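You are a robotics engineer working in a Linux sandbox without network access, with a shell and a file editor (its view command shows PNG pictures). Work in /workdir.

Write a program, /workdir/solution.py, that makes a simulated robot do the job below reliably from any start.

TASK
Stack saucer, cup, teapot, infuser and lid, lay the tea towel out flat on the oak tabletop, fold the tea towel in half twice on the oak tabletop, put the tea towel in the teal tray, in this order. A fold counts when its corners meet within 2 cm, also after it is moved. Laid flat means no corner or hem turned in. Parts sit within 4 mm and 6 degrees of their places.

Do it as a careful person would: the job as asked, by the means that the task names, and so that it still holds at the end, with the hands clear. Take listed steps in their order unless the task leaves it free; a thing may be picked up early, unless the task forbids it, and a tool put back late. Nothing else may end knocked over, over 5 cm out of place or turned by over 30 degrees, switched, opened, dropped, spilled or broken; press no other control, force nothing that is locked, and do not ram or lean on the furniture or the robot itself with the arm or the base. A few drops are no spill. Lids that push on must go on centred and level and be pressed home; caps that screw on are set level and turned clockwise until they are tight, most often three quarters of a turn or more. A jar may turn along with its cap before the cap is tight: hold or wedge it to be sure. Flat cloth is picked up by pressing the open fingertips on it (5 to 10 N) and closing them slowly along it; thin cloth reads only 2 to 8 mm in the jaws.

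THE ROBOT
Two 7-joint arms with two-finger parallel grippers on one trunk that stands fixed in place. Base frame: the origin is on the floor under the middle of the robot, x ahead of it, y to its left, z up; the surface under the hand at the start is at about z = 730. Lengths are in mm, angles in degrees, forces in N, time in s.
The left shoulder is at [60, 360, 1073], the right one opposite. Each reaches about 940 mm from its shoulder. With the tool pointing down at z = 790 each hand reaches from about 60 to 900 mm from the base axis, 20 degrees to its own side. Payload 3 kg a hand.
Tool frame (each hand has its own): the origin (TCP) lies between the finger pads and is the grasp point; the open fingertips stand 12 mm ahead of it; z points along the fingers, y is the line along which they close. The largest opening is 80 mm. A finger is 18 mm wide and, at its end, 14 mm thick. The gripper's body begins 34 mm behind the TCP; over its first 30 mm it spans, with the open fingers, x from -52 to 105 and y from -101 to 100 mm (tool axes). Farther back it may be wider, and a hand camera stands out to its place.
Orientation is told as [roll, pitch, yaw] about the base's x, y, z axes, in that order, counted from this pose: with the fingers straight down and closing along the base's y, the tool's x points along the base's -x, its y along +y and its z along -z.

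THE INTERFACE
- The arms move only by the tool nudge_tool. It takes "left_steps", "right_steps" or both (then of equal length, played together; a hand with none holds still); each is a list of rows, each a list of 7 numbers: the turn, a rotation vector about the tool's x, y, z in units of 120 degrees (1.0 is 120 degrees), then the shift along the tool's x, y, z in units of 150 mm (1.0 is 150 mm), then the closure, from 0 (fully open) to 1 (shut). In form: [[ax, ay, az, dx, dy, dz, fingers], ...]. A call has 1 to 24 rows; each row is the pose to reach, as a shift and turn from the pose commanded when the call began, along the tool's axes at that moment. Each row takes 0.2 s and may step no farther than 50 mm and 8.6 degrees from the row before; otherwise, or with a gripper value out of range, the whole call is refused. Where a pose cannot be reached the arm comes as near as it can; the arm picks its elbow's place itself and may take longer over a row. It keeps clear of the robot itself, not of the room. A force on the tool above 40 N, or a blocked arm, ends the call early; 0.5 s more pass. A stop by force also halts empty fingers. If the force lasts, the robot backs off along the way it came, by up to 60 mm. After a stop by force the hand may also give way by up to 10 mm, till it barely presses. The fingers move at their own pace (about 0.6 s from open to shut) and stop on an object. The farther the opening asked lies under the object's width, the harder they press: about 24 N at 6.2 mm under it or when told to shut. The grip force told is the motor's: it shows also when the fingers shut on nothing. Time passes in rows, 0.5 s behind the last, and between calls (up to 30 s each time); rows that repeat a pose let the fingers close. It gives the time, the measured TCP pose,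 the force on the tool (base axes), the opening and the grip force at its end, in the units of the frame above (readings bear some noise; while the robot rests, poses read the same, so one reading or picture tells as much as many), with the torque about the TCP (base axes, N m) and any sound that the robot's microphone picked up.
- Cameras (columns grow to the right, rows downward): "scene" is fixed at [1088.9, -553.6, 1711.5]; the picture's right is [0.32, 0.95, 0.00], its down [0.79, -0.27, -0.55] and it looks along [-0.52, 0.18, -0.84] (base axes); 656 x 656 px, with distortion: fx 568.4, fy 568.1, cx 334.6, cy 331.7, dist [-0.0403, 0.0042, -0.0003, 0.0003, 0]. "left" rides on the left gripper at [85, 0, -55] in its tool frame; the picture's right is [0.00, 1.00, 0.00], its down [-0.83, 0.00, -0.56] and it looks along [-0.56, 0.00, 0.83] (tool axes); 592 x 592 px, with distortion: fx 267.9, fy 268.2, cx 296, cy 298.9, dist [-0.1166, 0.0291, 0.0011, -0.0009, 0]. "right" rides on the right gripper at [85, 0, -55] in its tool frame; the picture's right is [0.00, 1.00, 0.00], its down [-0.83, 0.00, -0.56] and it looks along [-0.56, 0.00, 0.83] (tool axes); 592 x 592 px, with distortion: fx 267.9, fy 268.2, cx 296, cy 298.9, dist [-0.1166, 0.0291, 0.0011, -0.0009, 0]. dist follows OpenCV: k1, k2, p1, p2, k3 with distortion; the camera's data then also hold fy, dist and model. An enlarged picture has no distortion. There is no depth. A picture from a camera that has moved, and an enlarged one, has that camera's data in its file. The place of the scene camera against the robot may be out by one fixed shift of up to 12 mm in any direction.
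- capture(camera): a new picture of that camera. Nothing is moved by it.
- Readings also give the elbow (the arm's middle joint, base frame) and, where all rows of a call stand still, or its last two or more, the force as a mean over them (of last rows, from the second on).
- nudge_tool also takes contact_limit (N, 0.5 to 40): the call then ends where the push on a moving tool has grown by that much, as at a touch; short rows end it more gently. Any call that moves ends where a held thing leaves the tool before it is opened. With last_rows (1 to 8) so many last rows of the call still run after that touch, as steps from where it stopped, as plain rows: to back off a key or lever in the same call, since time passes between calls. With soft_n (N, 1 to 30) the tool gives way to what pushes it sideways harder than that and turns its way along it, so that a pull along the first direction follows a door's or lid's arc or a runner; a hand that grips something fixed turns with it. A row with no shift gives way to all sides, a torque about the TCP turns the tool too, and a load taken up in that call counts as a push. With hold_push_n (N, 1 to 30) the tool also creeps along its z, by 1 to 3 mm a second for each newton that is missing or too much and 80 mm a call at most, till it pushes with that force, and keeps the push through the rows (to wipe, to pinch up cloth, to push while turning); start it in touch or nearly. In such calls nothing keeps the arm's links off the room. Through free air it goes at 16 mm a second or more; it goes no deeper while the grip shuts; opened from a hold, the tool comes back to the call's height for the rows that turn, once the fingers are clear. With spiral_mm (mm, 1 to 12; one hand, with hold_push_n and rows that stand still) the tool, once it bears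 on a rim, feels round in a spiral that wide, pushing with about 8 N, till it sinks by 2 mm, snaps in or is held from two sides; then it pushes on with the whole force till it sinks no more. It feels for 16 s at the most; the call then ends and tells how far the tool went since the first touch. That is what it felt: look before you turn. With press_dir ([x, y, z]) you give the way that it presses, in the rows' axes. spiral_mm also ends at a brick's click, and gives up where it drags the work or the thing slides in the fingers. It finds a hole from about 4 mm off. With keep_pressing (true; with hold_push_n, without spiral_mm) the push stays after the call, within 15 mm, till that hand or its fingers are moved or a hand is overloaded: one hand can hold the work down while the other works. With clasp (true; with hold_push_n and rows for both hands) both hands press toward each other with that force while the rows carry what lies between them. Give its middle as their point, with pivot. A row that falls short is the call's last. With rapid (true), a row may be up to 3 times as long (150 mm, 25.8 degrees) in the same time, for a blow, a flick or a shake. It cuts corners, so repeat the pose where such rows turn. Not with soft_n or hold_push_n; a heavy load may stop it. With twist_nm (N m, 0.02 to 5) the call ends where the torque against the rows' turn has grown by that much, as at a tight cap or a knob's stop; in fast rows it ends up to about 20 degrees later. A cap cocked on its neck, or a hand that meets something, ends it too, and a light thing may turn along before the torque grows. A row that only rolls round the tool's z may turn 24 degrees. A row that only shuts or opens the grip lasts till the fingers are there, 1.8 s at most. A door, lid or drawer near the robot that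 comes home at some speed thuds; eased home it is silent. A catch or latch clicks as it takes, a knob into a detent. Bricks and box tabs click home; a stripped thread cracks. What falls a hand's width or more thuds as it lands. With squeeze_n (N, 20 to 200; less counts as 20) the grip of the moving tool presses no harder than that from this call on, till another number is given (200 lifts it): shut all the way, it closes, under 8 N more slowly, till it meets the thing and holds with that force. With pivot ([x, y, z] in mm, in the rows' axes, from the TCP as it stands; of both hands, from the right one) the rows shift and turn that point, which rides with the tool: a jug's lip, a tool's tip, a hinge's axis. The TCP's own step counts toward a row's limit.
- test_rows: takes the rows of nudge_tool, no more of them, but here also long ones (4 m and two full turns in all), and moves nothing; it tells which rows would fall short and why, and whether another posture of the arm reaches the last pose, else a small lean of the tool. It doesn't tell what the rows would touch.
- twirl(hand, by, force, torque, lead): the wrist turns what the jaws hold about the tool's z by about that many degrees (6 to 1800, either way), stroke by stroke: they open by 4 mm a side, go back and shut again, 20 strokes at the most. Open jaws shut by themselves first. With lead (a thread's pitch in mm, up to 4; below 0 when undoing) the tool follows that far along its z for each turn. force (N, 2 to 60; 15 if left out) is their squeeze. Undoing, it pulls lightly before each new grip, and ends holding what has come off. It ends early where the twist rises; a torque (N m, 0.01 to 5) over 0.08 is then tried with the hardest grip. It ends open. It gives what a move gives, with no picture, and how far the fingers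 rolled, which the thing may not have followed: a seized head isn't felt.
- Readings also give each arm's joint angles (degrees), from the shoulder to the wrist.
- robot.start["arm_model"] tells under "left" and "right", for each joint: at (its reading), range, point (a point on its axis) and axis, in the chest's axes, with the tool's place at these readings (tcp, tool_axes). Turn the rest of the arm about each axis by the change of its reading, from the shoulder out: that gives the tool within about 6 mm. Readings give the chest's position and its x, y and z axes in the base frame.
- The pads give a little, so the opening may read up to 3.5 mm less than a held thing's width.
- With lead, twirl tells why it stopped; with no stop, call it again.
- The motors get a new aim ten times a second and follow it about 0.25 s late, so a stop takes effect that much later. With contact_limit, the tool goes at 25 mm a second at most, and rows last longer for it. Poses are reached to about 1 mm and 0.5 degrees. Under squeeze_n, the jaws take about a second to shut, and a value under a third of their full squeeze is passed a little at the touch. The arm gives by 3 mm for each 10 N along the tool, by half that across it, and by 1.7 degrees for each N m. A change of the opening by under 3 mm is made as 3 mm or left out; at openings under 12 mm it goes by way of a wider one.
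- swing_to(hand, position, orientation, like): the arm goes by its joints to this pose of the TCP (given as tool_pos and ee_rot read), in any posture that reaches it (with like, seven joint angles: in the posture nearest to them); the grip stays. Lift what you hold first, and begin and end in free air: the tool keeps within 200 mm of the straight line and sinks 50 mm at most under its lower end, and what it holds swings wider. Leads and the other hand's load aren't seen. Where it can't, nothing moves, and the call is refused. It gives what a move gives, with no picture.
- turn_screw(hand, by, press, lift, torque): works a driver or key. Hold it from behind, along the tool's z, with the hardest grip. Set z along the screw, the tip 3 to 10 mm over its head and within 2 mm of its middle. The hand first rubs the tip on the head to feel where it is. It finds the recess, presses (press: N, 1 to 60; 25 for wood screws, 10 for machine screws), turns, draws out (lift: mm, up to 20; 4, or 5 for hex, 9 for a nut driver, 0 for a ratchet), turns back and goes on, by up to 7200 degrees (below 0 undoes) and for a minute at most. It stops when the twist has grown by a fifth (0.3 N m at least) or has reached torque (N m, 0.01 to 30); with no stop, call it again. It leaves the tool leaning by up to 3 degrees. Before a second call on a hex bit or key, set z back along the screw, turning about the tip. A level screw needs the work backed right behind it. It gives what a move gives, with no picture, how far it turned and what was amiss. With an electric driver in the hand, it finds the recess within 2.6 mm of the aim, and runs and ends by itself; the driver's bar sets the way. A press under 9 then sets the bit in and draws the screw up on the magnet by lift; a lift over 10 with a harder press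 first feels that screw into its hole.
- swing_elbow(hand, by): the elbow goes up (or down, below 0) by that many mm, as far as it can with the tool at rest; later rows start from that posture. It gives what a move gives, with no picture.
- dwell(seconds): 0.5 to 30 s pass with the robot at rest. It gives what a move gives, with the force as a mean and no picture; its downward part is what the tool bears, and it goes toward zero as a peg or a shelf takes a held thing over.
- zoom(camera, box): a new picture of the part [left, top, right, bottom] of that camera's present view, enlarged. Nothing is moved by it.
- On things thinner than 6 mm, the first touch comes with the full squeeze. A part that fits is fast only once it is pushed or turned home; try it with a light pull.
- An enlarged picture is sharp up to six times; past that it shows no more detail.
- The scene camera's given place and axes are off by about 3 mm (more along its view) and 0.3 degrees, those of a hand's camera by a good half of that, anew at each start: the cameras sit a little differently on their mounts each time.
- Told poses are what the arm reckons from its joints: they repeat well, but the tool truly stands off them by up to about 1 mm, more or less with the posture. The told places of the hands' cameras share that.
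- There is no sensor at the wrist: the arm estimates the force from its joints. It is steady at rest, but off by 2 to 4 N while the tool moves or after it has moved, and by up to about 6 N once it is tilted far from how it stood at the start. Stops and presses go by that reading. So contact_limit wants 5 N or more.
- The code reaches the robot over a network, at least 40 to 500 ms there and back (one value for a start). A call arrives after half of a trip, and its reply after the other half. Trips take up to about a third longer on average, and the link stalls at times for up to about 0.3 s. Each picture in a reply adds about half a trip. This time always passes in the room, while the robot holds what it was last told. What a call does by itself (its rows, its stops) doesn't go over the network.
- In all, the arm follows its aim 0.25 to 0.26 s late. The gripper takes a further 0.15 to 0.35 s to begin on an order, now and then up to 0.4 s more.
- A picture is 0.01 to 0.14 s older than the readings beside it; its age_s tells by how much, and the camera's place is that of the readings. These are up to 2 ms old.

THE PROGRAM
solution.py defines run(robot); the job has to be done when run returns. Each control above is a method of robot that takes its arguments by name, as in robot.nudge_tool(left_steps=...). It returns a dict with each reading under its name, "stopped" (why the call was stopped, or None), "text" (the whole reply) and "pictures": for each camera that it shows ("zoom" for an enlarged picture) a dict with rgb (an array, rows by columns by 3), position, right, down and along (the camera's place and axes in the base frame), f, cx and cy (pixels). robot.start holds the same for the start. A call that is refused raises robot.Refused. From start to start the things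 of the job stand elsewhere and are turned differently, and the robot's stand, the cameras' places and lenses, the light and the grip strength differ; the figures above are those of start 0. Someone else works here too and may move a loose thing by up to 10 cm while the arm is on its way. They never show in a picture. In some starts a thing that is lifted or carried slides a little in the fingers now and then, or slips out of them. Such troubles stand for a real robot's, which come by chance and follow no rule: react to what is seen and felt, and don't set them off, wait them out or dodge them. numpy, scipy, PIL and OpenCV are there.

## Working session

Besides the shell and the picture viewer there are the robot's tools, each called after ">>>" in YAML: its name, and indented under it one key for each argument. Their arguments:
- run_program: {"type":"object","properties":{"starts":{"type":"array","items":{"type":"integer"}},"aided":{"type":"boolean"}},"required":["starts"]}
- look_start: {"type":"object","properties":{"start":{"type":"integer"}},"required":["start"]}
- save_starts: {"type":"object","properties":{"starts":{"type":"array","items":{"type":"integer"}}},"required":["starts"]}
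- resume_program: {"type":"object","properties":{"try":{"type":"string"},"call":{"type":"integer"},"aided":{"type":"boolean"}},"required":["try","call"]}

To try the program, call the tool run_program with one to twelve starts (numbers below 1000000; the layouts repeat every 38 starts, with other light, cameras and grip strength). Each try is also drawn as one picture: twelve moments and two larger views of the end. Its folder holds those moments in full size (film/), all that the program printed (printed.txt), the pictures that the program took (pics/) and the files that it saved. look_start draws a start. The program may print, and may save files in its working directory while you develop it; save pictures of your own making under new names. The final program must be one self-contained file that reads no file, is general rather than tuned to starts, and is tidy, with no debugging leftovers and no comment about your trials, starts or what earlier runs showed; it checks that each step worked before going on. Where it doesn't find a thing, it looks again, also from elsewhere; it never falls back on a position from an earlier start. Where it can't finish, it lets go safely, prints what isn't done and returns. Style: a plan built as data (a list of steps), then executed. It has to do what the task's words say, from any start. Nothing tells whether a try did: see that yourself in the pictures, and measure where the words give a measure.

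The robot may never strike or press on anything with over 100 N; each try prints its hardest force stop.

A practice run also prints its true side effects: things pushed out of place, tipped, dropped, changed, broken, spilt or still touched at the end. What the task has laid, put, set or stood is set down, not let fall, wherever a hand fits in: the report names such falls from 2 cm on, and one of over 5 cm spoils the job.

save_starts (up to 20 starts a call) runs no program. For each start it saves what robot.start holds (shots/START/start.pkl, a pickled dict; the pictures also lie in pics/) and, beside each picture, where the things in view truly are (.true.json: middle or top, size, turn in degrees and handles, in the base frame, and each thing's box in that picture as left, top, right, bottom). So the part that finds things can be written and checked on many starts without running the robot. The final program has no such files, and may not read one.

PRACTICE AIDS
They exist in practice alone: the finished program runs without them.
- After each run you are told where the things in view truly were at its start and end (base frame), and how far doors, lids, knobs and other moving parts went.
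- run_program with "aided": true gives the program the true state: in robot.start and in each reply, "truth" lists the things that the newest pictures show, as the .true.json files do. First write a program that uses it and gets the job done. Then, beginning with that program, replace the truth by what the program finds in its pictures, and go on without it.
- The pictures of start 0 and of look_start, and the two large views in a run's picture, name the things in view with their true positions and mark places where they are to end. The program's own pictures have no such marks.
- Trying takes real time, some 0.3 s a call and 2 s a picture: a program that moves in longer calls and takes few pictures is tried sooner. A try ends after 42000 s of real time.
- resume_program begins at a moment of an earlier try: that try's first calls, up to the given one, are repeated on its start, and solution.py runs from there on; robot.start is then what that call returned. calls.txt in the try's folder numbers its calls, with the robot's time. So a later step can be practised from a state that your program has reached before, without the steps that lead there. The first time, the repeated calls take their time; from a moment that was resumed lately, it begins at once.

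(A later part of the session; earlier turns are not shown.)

View /workdir/view/a.png

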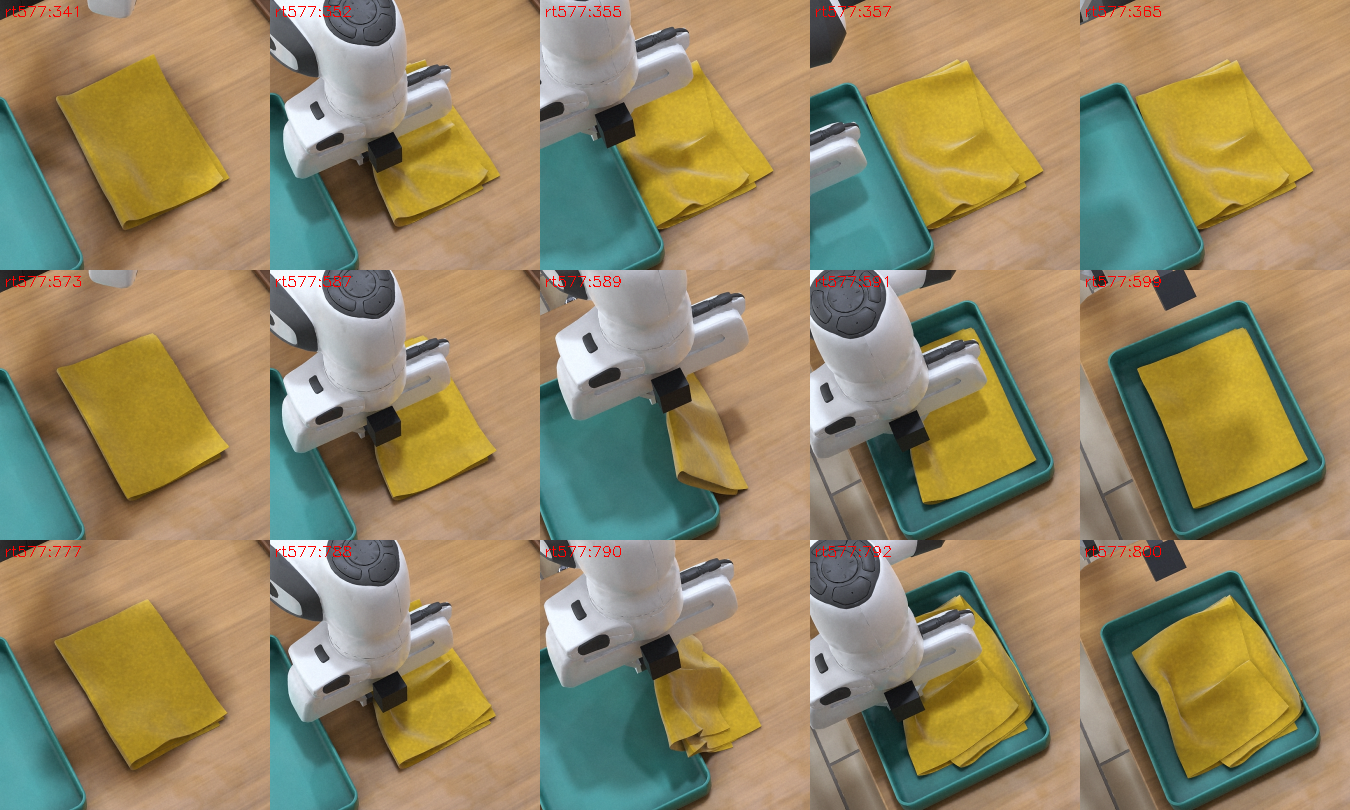

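```bash
cd /workdir; wc -l dev/*.py | tail -30; cat dev/fold.py
```

```text
    16 dev/p13.py
     8 dev/p14.py
     9 dev/p15.py
    23 dev/p2.py
    25 dev/p3.py
    10 dev/p4.py
     9 dev/p5.py
    18 dev/p6.py
    18 dev/p7.py
     9 dev/p8.py
    16 dev/p9.py
    25 dev/plan1.py
    11 dev/plan2.py
     9 dev/plan3.py
    22 dev/poses.py
    11 dev/show.py
   128 dev/sight.py
   261 dev/stack.py
    22 dev/summ.py
    17 dev/summ2.py
   192 dev/tea.py
    25 dev/top.py
   598 dev/towel.py
   410 dev/towel_061.py
    82 dev/towel_oldfold.py
    18 dev/tv.py
    49 dev/x27.py
    60 dev/x28.py
    58 dev/x29.py
  5791 total


# ---------------------------------------------------------------- folding

INSET = 21.0
TILT = 35.0
SCOOP_IN = 18.0
INTO_TRAY = ((160.0, 120.0), (85.0, 125.0), (18.0, 100.0), (-43.0, 55.0), (-39.0, 28.0))
PACKET = TOWEL / 2
HEADINGS = np.arange(-180.0, 180.0, 15.0)


def fold_path(low, brush):
    """The crease's way down, as distances from its end and heights. The hems first brush the table, then trail."""
    return ((low + brush + 30.0, low + 30.0), (low + brush + 10.0, low + 7.0), (low + 10.0, low - 12.0),
            (0.45 * low, 0.6 * low), (0.0, 27.0), (-45.0, 35.0))


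@dataclass
class Fold:
    """How a fold is made: the grip and how far in from each end, the way down, the size that it gives, and the pull."""
    grip: Grip
    insets: tuple
    path: tuple
    size: np.ndarray
    pull: float


FIRST_FOLD = Fold(ONE_LAYER, (INSET, INSET), fold_path(194.0, 55.0), TOWEL / (2, 1) + 4.0, 0.0)
SECOND_FOLD = Fold(TWO_LAYERS, (INSET + 6.0, INSET - 4.0), fold_path(120.0, 85.0), PACKET[::-1] + 4.0, 3.0)


def off_free_table(job, points, margin):
    """A cost for cloth that lies at these points, near a tray or the table's edge."""
    room = np.minimum(clear_of_trays(job, points), -job.table.outside(TABLE_HALF, points))
    return lacking(room, margin, 3.0) + lacking(job.tray.outside(TRAY_HALF, points), 2.0 * margin, 5.0)


def piece_cost(job, middles, angles, size):
    """The same for whole rectangles of this size, with their first side along the headings."""
    return np.max([off_free_table(job, middles + bearing(angles) * u * size[0] + bearing(angles + 90.0) * v * size[1], 16.0)
                   for u, v in product((-0.5, 0.0, 0.5), repeat=2)], 0)


def creasing_cost(job, middles, angles, length):
    """How badly the hands, back to back, could pinch the ends of lines of this length."""
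    costs = []
    for line in (angles, angles + 180.0):
        half, places = bearing(line) * (length / 2 - INSET), at_height(middles, TABLE_Z + 22.0)
        stage = {"left": (places - half, line), "right": (places + half, line + 180.0)}
        costs.append(stage_cost(job, stage, 300.0) + sum(chatter_cost(hand, p - half * side / 3) for side, (hand, (p, _)) in zip((1, -1), stage.items())))
    return np.minimum(*costs)


def move_folded(job, frame, goal):
    """Slides the folded towel by its middle from one frame to another, and looks at it there."""
    turned = wrap(goal.angle - frame.angle)
    slide(job, [(0.0, frame.centre, frame.angle + yaw) for yaw in (0.0, 90.0)], goal.centre - frame.centre, turned)
    job.towel, job.crease = goal.centre, job.crease + turned
    job.outline = see_towel(job, closely=True); miss(job, 'slid')


def check_fold(job, wanted):
    """Checks that the towel's outline is the rectangle that a fold of this size gives."""
    frame, size = job.outline.box(job.crease)
    corners, deepest = job.outline.dents(frame, size)
    note('fold', job.table.local(job.towel), job.table.local(frame.centre), frame.angle - job.table.angle, size, corners, deepest, job.outline.area / wanted.prod(), np.ptp(job.outline.edges_across(frame, 30.0 - size[0] / 2, 15.0)), 'towel'); miss(job, 'fold'); study(job)
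    if np.any(np.abs(size - wanted) > (10.0, 15.0)) or max(corners.max(), deepest) > 12.5:
        raise Failed("the towel's edges do not meet")


def line_options(job, ends, gap):
    """Costs and poses for pinching both ends of a line, at best square to it and with the hands back to back."""
    angle, options = heading(ends[1] - ends[0]), []
    ways = [[(0.3 * skew ** 2, end, angle + skew) for skew in (0.0, -9.0, 9.0, -18.0, 18.0)] for end in ends]
    for order in (ways, ways[::-1]):
        for cost, poses in press_pairs(job, dict(zip(HANDS, order)), gap):
            facing = sum(np.dot(axes[:, 0], np.mean(ends, 0) - p) > 0.0 for p, axes in poses.values())
            options.append((cost + 15.0 * facing, poses))
    return options


def bring_within_reach(job, frame, size):
    """Slides the towel to where both hands can pinch its middle line, the frame's u, if they can't do so well here."""
    middles, angles = job.table.grid(220.0, 140.0, 20.0)[:, :, None], frame.angle + np.arange(-90.0, 91.0, 15.0)
    moving = 60.0 + piece_cost(job, middles, angles, size) + norm(middles - frame.centre) / 10.0 + np.abs(angles - frame.angle) / 5.0
    order = np.argsort(moving + creasing_cost(job, middles, angles, size[0]), axis=None)[RANKS[:11]]
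    places = [(0.0, frame)] + [(moving[i, j, k], Frame(middles[i, j, 0], angles[k])) for i, j, k in zip(*np.unravel_index(order, moving.shape))]
    options = []
    for cost, there in places:
        pinches = line_options(job, there.at(np.array([-1.0, 1.0]) * (size[0] / 2 - INSET), 0.0), 60.0)
        options += [(cost + min(more for more, _ in pinches), there, pinches)] if pinches else []
    for cost, there, pinches in sorted(options, key=lambda option: option[0]):
        with suppress(Stuck):
            reachable(job, sorted(pinches, key=lambda option: option[0])[:2], 60.0)
            break
    else:
        raise Failed("no place was found to fold the towel again")
    note('within', cost, job.table.local(there.centre), there.angle - job.table.angle)
    if there is not frame:
        move_folded(job, frame, there)


def plan_fold(job, hang, path, outlook, tilt):
    """Chooses how the hands, as they stand, lay down a towel that hangs so far; outlook gives the costs of what follows."""
    aim = job.rig.aim
    line = aim["right"][0] - aim["left"][0]
    span = norm(line)
    grid = np.meshgrid(np.arange(-260.0, 201.0, 20.0), np.arange(-160.0, 141.0, 20.0), HEADINGS, (1.0, -1.0))
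    u, v, angle, side = (x.ravel() for x in grid)
    grips = [yaw_of(aim[hand][1]) - heading(line) for hand in HANDS]
    lays = Lays(*job.table.at(u, v).T[:2], job.table.angle + angle, side, *grips)
    turned = np.abs(wrap(lays.angle - heading(line)))
    costs = turned / 6.0 + norm(lays.at(0.0, path[0][0]) - at_height(aim["left"][0] + line / 2, TABLE_Z)) / 25.0
    costs += piece_cost(job, lays.at(0.0, (path[1][0] - 10.0) / 2), lays.angle, (span + 2 * INSET, path[1][0] + 10.0))
    best = np.flatnonzero((costs < 100.0) & (turned < 125.0))
    lays = lays[best]
    stages = lays.stages(span, path)
    costs = costs[best] + sum(stage_cost(job, stages[i], upright, tilt * lays.side)
                              for i, upright in ((0, 50.0), (2, 400.0), (3, 100.0), (4, 150.0), (5, 10.0))) / 2
    for hand in HANDS:
        roll = wrist_roll(hand, *stages[0][hand]) - wrist_roll(hand, aim[hand][0], yaw_of(aim[hand][1]))
        costs += IMPOSSIBLE * (np.abs(roll) > 170.0)
    costs += outlook(lays.at(0.0, hang / 2 - 16.0), lays.onward())
    lift = raised(job, HANDS, path[0][1] + 5.0)
    return lays[choose(job, "lay the fold down", costs,
                       lambda index: legs_through(job, [lift] + lays[index].stages(span, path), tilt * lays[index].side))], tilt


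def lay_fold(job, lay, tilt, way):
    """Lifts the pinched line and pulls it taut, till both halves hang together, and lays them down.

    The half that comes to lie below takes the longer way round the bend at the table. Tools that are tilted toward
    the trailing cloth add a bend the other way, which evens that out.
    """
    line = job.rig.aim["right"][0] - job.rig.aim["left"][0]
    lift = {hand: (p + unit(line) * side * way.pull / 2, yaw)
            for side, (hand, (p, yaw)) in zip((-1, 1), raised(job, HANDS, way.path[0][1] + 5.0).items())}
    *stages, tipping = lay.stages(norm(line) + way.pull, way.path)
    convey(job, [lift] + stages, 28.0, tilt * lay.side); miss(job, 'down', lay.onward())
    note('tilt', tilt, [np.degrees(np.arcsin(-axes[:, 2] @ bearing(lay.onward()))) for _, axes in poses_of(stages[2], tilt * lay.side).values()])
    release(job, HANDS, 24.0, [tipping])


def fold(job, angle, way, outlook):
    """Folds the towel on the middle line that runs about along a heading, and checks the outline that this gives.

    A pleat that has not taken every layer is smoothed out and made again with a harder push.
    """
    grip = way.grip
    for push in grip.push + np.array([0.0, 3.0, 6.0]):
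        frame, size = job.outline.box(angle)
        places = (size[0] / 2 - np.array(way.insets)) * (-1.0, 1.0)
        ends = [frame.at(u, job.outline.edges_across(frame, u * 0.8).mean()) for u in places]
        note('ends', [job.table.local(e) for e in ends], 'towel')
        poses = reachable(job, line_options(job, ends, grip.gap), grip.gap)
        job.go(above(poses, grip.gap))
        try:
            lay, tilt = plan_fold(job, way.size[0], way.path, outlook, TILT)
        except Stuck:
            lay, tilt = plan_fold(job, way.size[0], way.path, outlook, TILT / 3)
        if pinch(job, poses, replace(grip, push=push)):
            break
        miss(job, 'thin')
        release(job, HANDS, grip.narrow)
        press(job, poses, grip.narrow, push, grip.gap + 6.0)
        release(job, HANDS, grip.gap + 6.0)
        job.outline = see_towel(job, closely=True); miss(job, 'smoothed')
    else:
        raise Failed("the towel's middle line was not gripped")
    miss(job, 'pinched', heading(poses["right"][0] - poses["left"][0]) - 90.0 * lay.side)
    job.crease = float(lay.onward())
    lay_fold(job, lay, tilt, way)
    job.towel = lay.at(0.0, way.size[0] / 2 - 16.0)
    job.outline = see_towel(job, closely=True)
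    check_fold(job, way.size)


def fold_across(job):
    """Folds the flat towel so that its short edges meet, at best with its far end on top, since that may curl up."""
    def outlook(middles, creases):
        return np.minimum(creasing_cost(job, middles, creases, PACKET[0]), 80.0) + 10.0 * bearing(creases) @ job.table.u + 10.0

    fold(job, job.table.angle + 90.0, FIRST_FOLD, outlook)


def tray_frame(job):
    """The teal tray's frame, with v pointing to the free part of the table."""
    return Frame(job.tray.centre, job.table.angle + wrap(job.tray.angle - job.table.angle, 180.0))


def boarding_cost(job, middles, creases):
    """How far packets lie from the place beside the tray, with the crease toward it, from which they go in."""
    tray = tray_frame(job)
    return np.minimum(np.abs(wrap(creases - tray.angle + 90.0)) / 2.0, 25.0) + norm(middles - tray.at(0.0, 220.0)) / 15.0


def fold_again(job):
    """Folds the towel at right angles to its first crease."""
    bring_within_reach(job, *job.outline.box(job.crease))
    fold(job, job.crease, SECOND_FOLD, partial(boarding_cost, job))


def board_tray(job, tray):
    """Takes the packet by its last crease and draws it over the rim into the tray. Tells whether it was gripped."""
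    frame, size = job.outline.box(job.crease)
    if abs(wrap(frame.angle - tray.angle + 90.0)) > 20.0 or abs(tray.local(frame.centre)[0]) > 50.0:
        move_folded(job, frame, Frame(tray.at(0.0, 225.0), tray.angle - 90.0))
        frame, size = job.outline.box(job.crease)
    grip = frame.at(size[0] / 2 - SCOOP_IN, 0.0)
    options = [option for hand in HANDS for option in press_poses(job, hand, [(0.0, grip, frame.angle + 90.0)], SCOOP.gap)]

    def stages_of(poses):
        (hand, (p, axes)), = poses.items()
        yaw = yaw_of(axes) + tray.angle - 90.0 - frame.angle
        return [{hand: (p + UP * 25.0, yaw_of(axes))}] + [{hand: (tray.at(0.0, v, h), yaw)} for v, h in INTO_TRAY]

    poses = reachable(job, [(cost + sum(stage_cost(job, x) for x in stages_of(poses)[1:4]), poses) for cost, poses in options], SCOOP.gap)
    gripped = pinch(job, poses, SCOOP)
    miss(job, 'scoop')
    if gripped:
        convey(job, stages_of(poses)[:3], step=20.0); miss(job, 'rim'); convey(job, stages_of(poses)[3:], step=20.0); miss(job, 'in')
        job.towel = tray.centre
    release(job, list(poses), 26.0)
    return gripped


def put_away(job):
    """Puts the packet in the tray and checks that it lies there as it was folded."""
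    see_tray(job)
    tray = tray_frame(job)
    for _ in range(3):
        if board_tray(job, tray):
            break
        job.outline = see_towel(job, closely=True)
        check_fold(job, SECOND_FOLD.size)
    else:
        raise Failed("the packet was not gripped")
    job.outline = see_towel(job, closely=True)
    frame, size = job.outline.box(tray.angle - 90.0)
    note('tray', tray.local(job.outline.rim).min(0)[:2], tray.local(job.outline.rim).max(0)[:2], size, *job.outline.dents(frame, size), 'towel'); miss(job, 'tray'); study(job)
    if tray.outside(TRAY_HALF, job.outline.rim).max() > 3.0 or job.outline.area < 0.85 * PACKET.prod():
        raise Failed("the towel does not lie inside the tray")
```

```bash
cd /workdir; cat dev/main.py; cat dev/hooks.py; cat dev/dev_main.py; cat dev/dbg.py; cat dev/b.sh
```

```text
# ---------------------------------------------------------------- the plan

@dataclass
class Step:
    """What is to be done, by which action, how often it may be tried, and how many steps to go back if it fails."""
    what: str
    action: object
    tries: int
    back: int = 0


PLAN = [
    Step("find the table and the things on it", survey, 2),
    Step("stand the cup on the saucer", partial(stack, part=CUP, base=SAUCER), 4),
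    Step("stand the teapot on the cup", partial(stack, part=TEAPOT, base=CUP), 4),
    Step("put the infuser in the teapot", partial(stack, part=INFUSER, base=TEAPOT), 4),
    Step("put the lid on the infuser", partial(stack, part=LID, base=INFUSER), 4),
    Step("find where the teal tray leaves room", see_tray, 1),
    Step("lay the tea towel out flat", lay_flat, 16),
    Step("fold the tea towel in half", fold_across, 5, back=1),
    Step("fold the tea towel in half again", fold_again, 4, back=2),
    Step("put the tea towel in the teal tray", put_away, 3, back=3),
]


def leave(job):
    """Sets down whatever the hands still hold and takes them clear."""
    for action in (set_down_cloth, lambda job: job.park("left"), lambda job: job.park("right")):
        try:
            action(job)
        except (Failed, job.rig.robot.Refused) as failure:
            print("While leaving:", failure)


def run(robot):
    job, index, tries = Job(robot), 0, [0] * len(PLAN)
    begin(job)
    while index < len(PLAN) and tries[index] < PLAN[index].tries and go_on(job, PLAN[index]):
        step = PLAN[index]
        tries[index] += 1
        try:
            step.action(job)
            index = again(job, index + 1, tries)
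        except Exception as failure:
            note('FAILED', step.what, failure, job.rig.reading['time_s']); crash(failure)
            job.failures.append(failure)
            if isinstance(failure, Lost):
                break
            index -= step.back
    leave(job)
    for step in PLAN[index:]:
        print("Not done:", step.what)

WALL = time.time()
CAP = [55, 75]
CYCLE = [0]
LOOP = True
def begin(job): JOB.append(job); vary()
def go_on(job, step):
    note('STEP', step.what, job.rig.reading['time_s'], int(time.time() - WALL))
    return time.time() - WALL < CAP[step.action is not lay_flat] * 60
def study(job): pass
def crash(failure):
    if not isinstance(failure, Failed):
        import traceback; log(traceback.format_exc())
def vary():
    global SCOOP, SCOOP_IN
    b = (START + CYCLE[0]) % 2
    SCOOP, SCOOP_IN = (replace(SCOOP, gap=46.0, narrow=18.0), 11.0) if b else (replace(SCOOP, gap=60.0, narrow=22.0), 18.0)
    note('VARIANT', 'AB'[b])
def again(job, index, tries):
    if index == len(PLAN) and LOOP and START >= 0:
        note('DONE', job.rig.reading['time_s']); CYCLE[0] += 1; vary(); tries[:] = [0] * len(PLAN)
        return 6
    return index

_run = run
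def run(robot):
    try: _run(robot)
    except Exception:
        import traceback; log(traceback.format_exc())


# ---- development only
import os, pickle, re, sys
START = int(re.search(r'start(\d+)', os.getcwd()).group(1)) if re.search(r'start(\d+)', os.getcwd()) else -1
LOG = open('log.txt', 'a', buffering=1) if START >= 0 else sys.stdout
TRUTH = {}
JOB = []
NCALL = [0]
def log(*a): print(*a, file=LOG)
def r1(v): return np.round(np.asarray(v, float), 1).tolist()
STD = ('time_s', 'left_', 'right_', 'chest', 'left joints', 'right joints')
_call = Rig.call
def _logged(self, control, **kw):
    t = time.time()
    if not TRUTH:
        for th in self.robot.start.get('truth') or []: TRUTH[th['name']] = th
    rep = _call(self, control, **kw); NCALL[0] += 1
    for th in rep.get('truth') or []: TRUTH[th['name']] = th
    s = '#%d %s' % (NCALL[0], control)
    if control in ('nudge_tool', 'swing_to', 'dwell'):
        for h in HANDS:
            if h+'_steps' in kw or kw.get('hand') == h:
                s += ' %s[%d] %s %s F%s w%.1f/%.0f' % (h[0].upper(), len(kw.get(h+'_steps', [])), rep[h+'_tool_pos'], rep[h+'_ee_rot'], rep.get(h+'_mean force', rep[h+'_wrist_force']), rep[h+'_width'], rep[h+'_finger_force'])
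                if len(kw.get(h+'_steps', [])) > 6 or control == 'swing_to': s += ' q' + str(np.round(rep[h+'_joint angles']).astype(int).tolist()).replace(' ', '')
        s += ' t=%s' % rep['time_s']
    else: s += ' %s' % kw.get('camera', '')
    if control == 'test_rows' and not any('would fall' in k for k in rep): return rep
    if control in ('capture', 'zoom'):
        pic = list(rep['pictures'].values())[0]
        os.makedirs('shots', exist_ok=True)
        cv2.imwrite('shots/%03d.png' % NCALL[0], np.asarray(pic['rgb'])[..., ::-1])
        pickle.dump(dict(pic={k: v for k, v in pic.items() if k != 'rgb'}, truth=dict(TRUTH), camera=kw['camera'], control=control,
                         cast=self.cast.get(kw['camera']), reading={k: v for k, v in self.reading.items() if k not in ('pictures', 'text', 'truth', 'arm_model')}), open('shots/%03d.pkl' % NCALL[0], 'wb'))
    extra = [l for l in rep.get('text', '').split('\n') if l and not l.startswith(STD)] if control not in ('capture', 'zoom') else []
    log(s, 'real=%.0f' % (time.time()-t), ('STOP ' + str(rep['stopped'])) if rep.get('stopped') else '', *[e for e in extra if e != rep.get('stopped')])
    return rep
Rig.call = _logged
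def truth(rig, name):
    if not TRUTH:
        for th in rig.robot.start.get('truth') or []: TRUTH[th['name']] = th
    return TRUTH[name]
def corners(rig, say=True):
    t = truth(rig, 'tea towel'); C = np.array(t['own_corners'])
    if say: log('   towel', C.astype(int).tolist(), t['lies_open'], t['top_z'], 'sides', [int(norm(C[i]-C[(i+1) % 4])) for i in range(4)])
    return C

NAMES = dict(saucer='blue-rimmed saucer', cup='wide teacup', teapot='little teapot', infuser='tea infuser', lid='teapot lid')
def fmt(a):
    if isinstance(a, Part):
        t = TRUTH.get(NAMES[a.name])
        if not t: return a.name
        c = np.array(t['centre'], float)-(14*bearing(t['yaw']) if a is CUP else 0)
        return '%s[true %s y%d t%d]' % (a.name, r1(c), t['yaw'], t['tilt'])
    if isinstance(a, Placing): return 'foot%s tilt%s h%.0f' % (r1(a.foot), r1(np.degrees(a.axis[:2])), a.handle)
    if isinstance(a, Frame): return 'frame%s %.1f' % (r1(a.centre[:2]), a.angle)
    if isinstance(a, View): return ''
    if isinstance(a, Outline): return 'outline(%.0f%% sure %.2f)' % (a.area/TOWEL.prod()*100, a.sure.mean())
    if isinstance(a, str) and a == 'towel':
        t = TRUTH.get('tea towel')
        if not t or not JOB or not JOB[0].table: return a
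        return 'TRUE%s %s' % (str([np.round(JOB[0].table.local(c)).astype(int).tolist() for c in t['own_corners']]).replace(' ', ''), t['lies_open'])
    if isinstance(a, str) and a == 'low' and 'tea towel' in TRUTH:
        C = np.array(TRUTH['tea towel']['own_corners']); i = np.argsort(C[:, 2]); return 'LOW%d%s next+%d' % (i[0], str(C[i[0]].astype(int).tolist()).replace(' ', ''), C[i[1], 2] - C[i[0], 2])
    if isinstance(a, str) and a == 'held' and 'tea towel' in TRUTH:
        C = np.array(TRUTH['tea towel']['own_corners']); rig = JOB[0].rig
        return ' '.join('%s:c%d@%d' % (h[0], np.argmin(norm(C - rig.pose(h)[0])), norm(C - rig.pose(h)[0]).min()) for h in HANDS) + ' sides' + str([int(norm(C[i] - C[(i + 1) % 4])) for i in range(4)]).replace(' ', '')
    if isinstance(a, (float, np.floating)): return '%.2f' % a
    if isinstance(a, np.ndarray): return str(r1(a))
    if isinstance(a, (tuple, list)): return '(' + ' '.join(fmt(x) for x in a) + ')'
    return str(a)
def note(*a): log('   >', *[fmt(x) for x in a])
#!/bin/bash
cd /workdir/dev; cat core.py sight.py tea.py job.py stack.py cloth.py towel.py fold.py main.py dbg.py poses.py hooks.py ${1:-dev_main}.py > ../solution.py; python -c "import ast;ast.parse(open('../solution.py').read())"
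```

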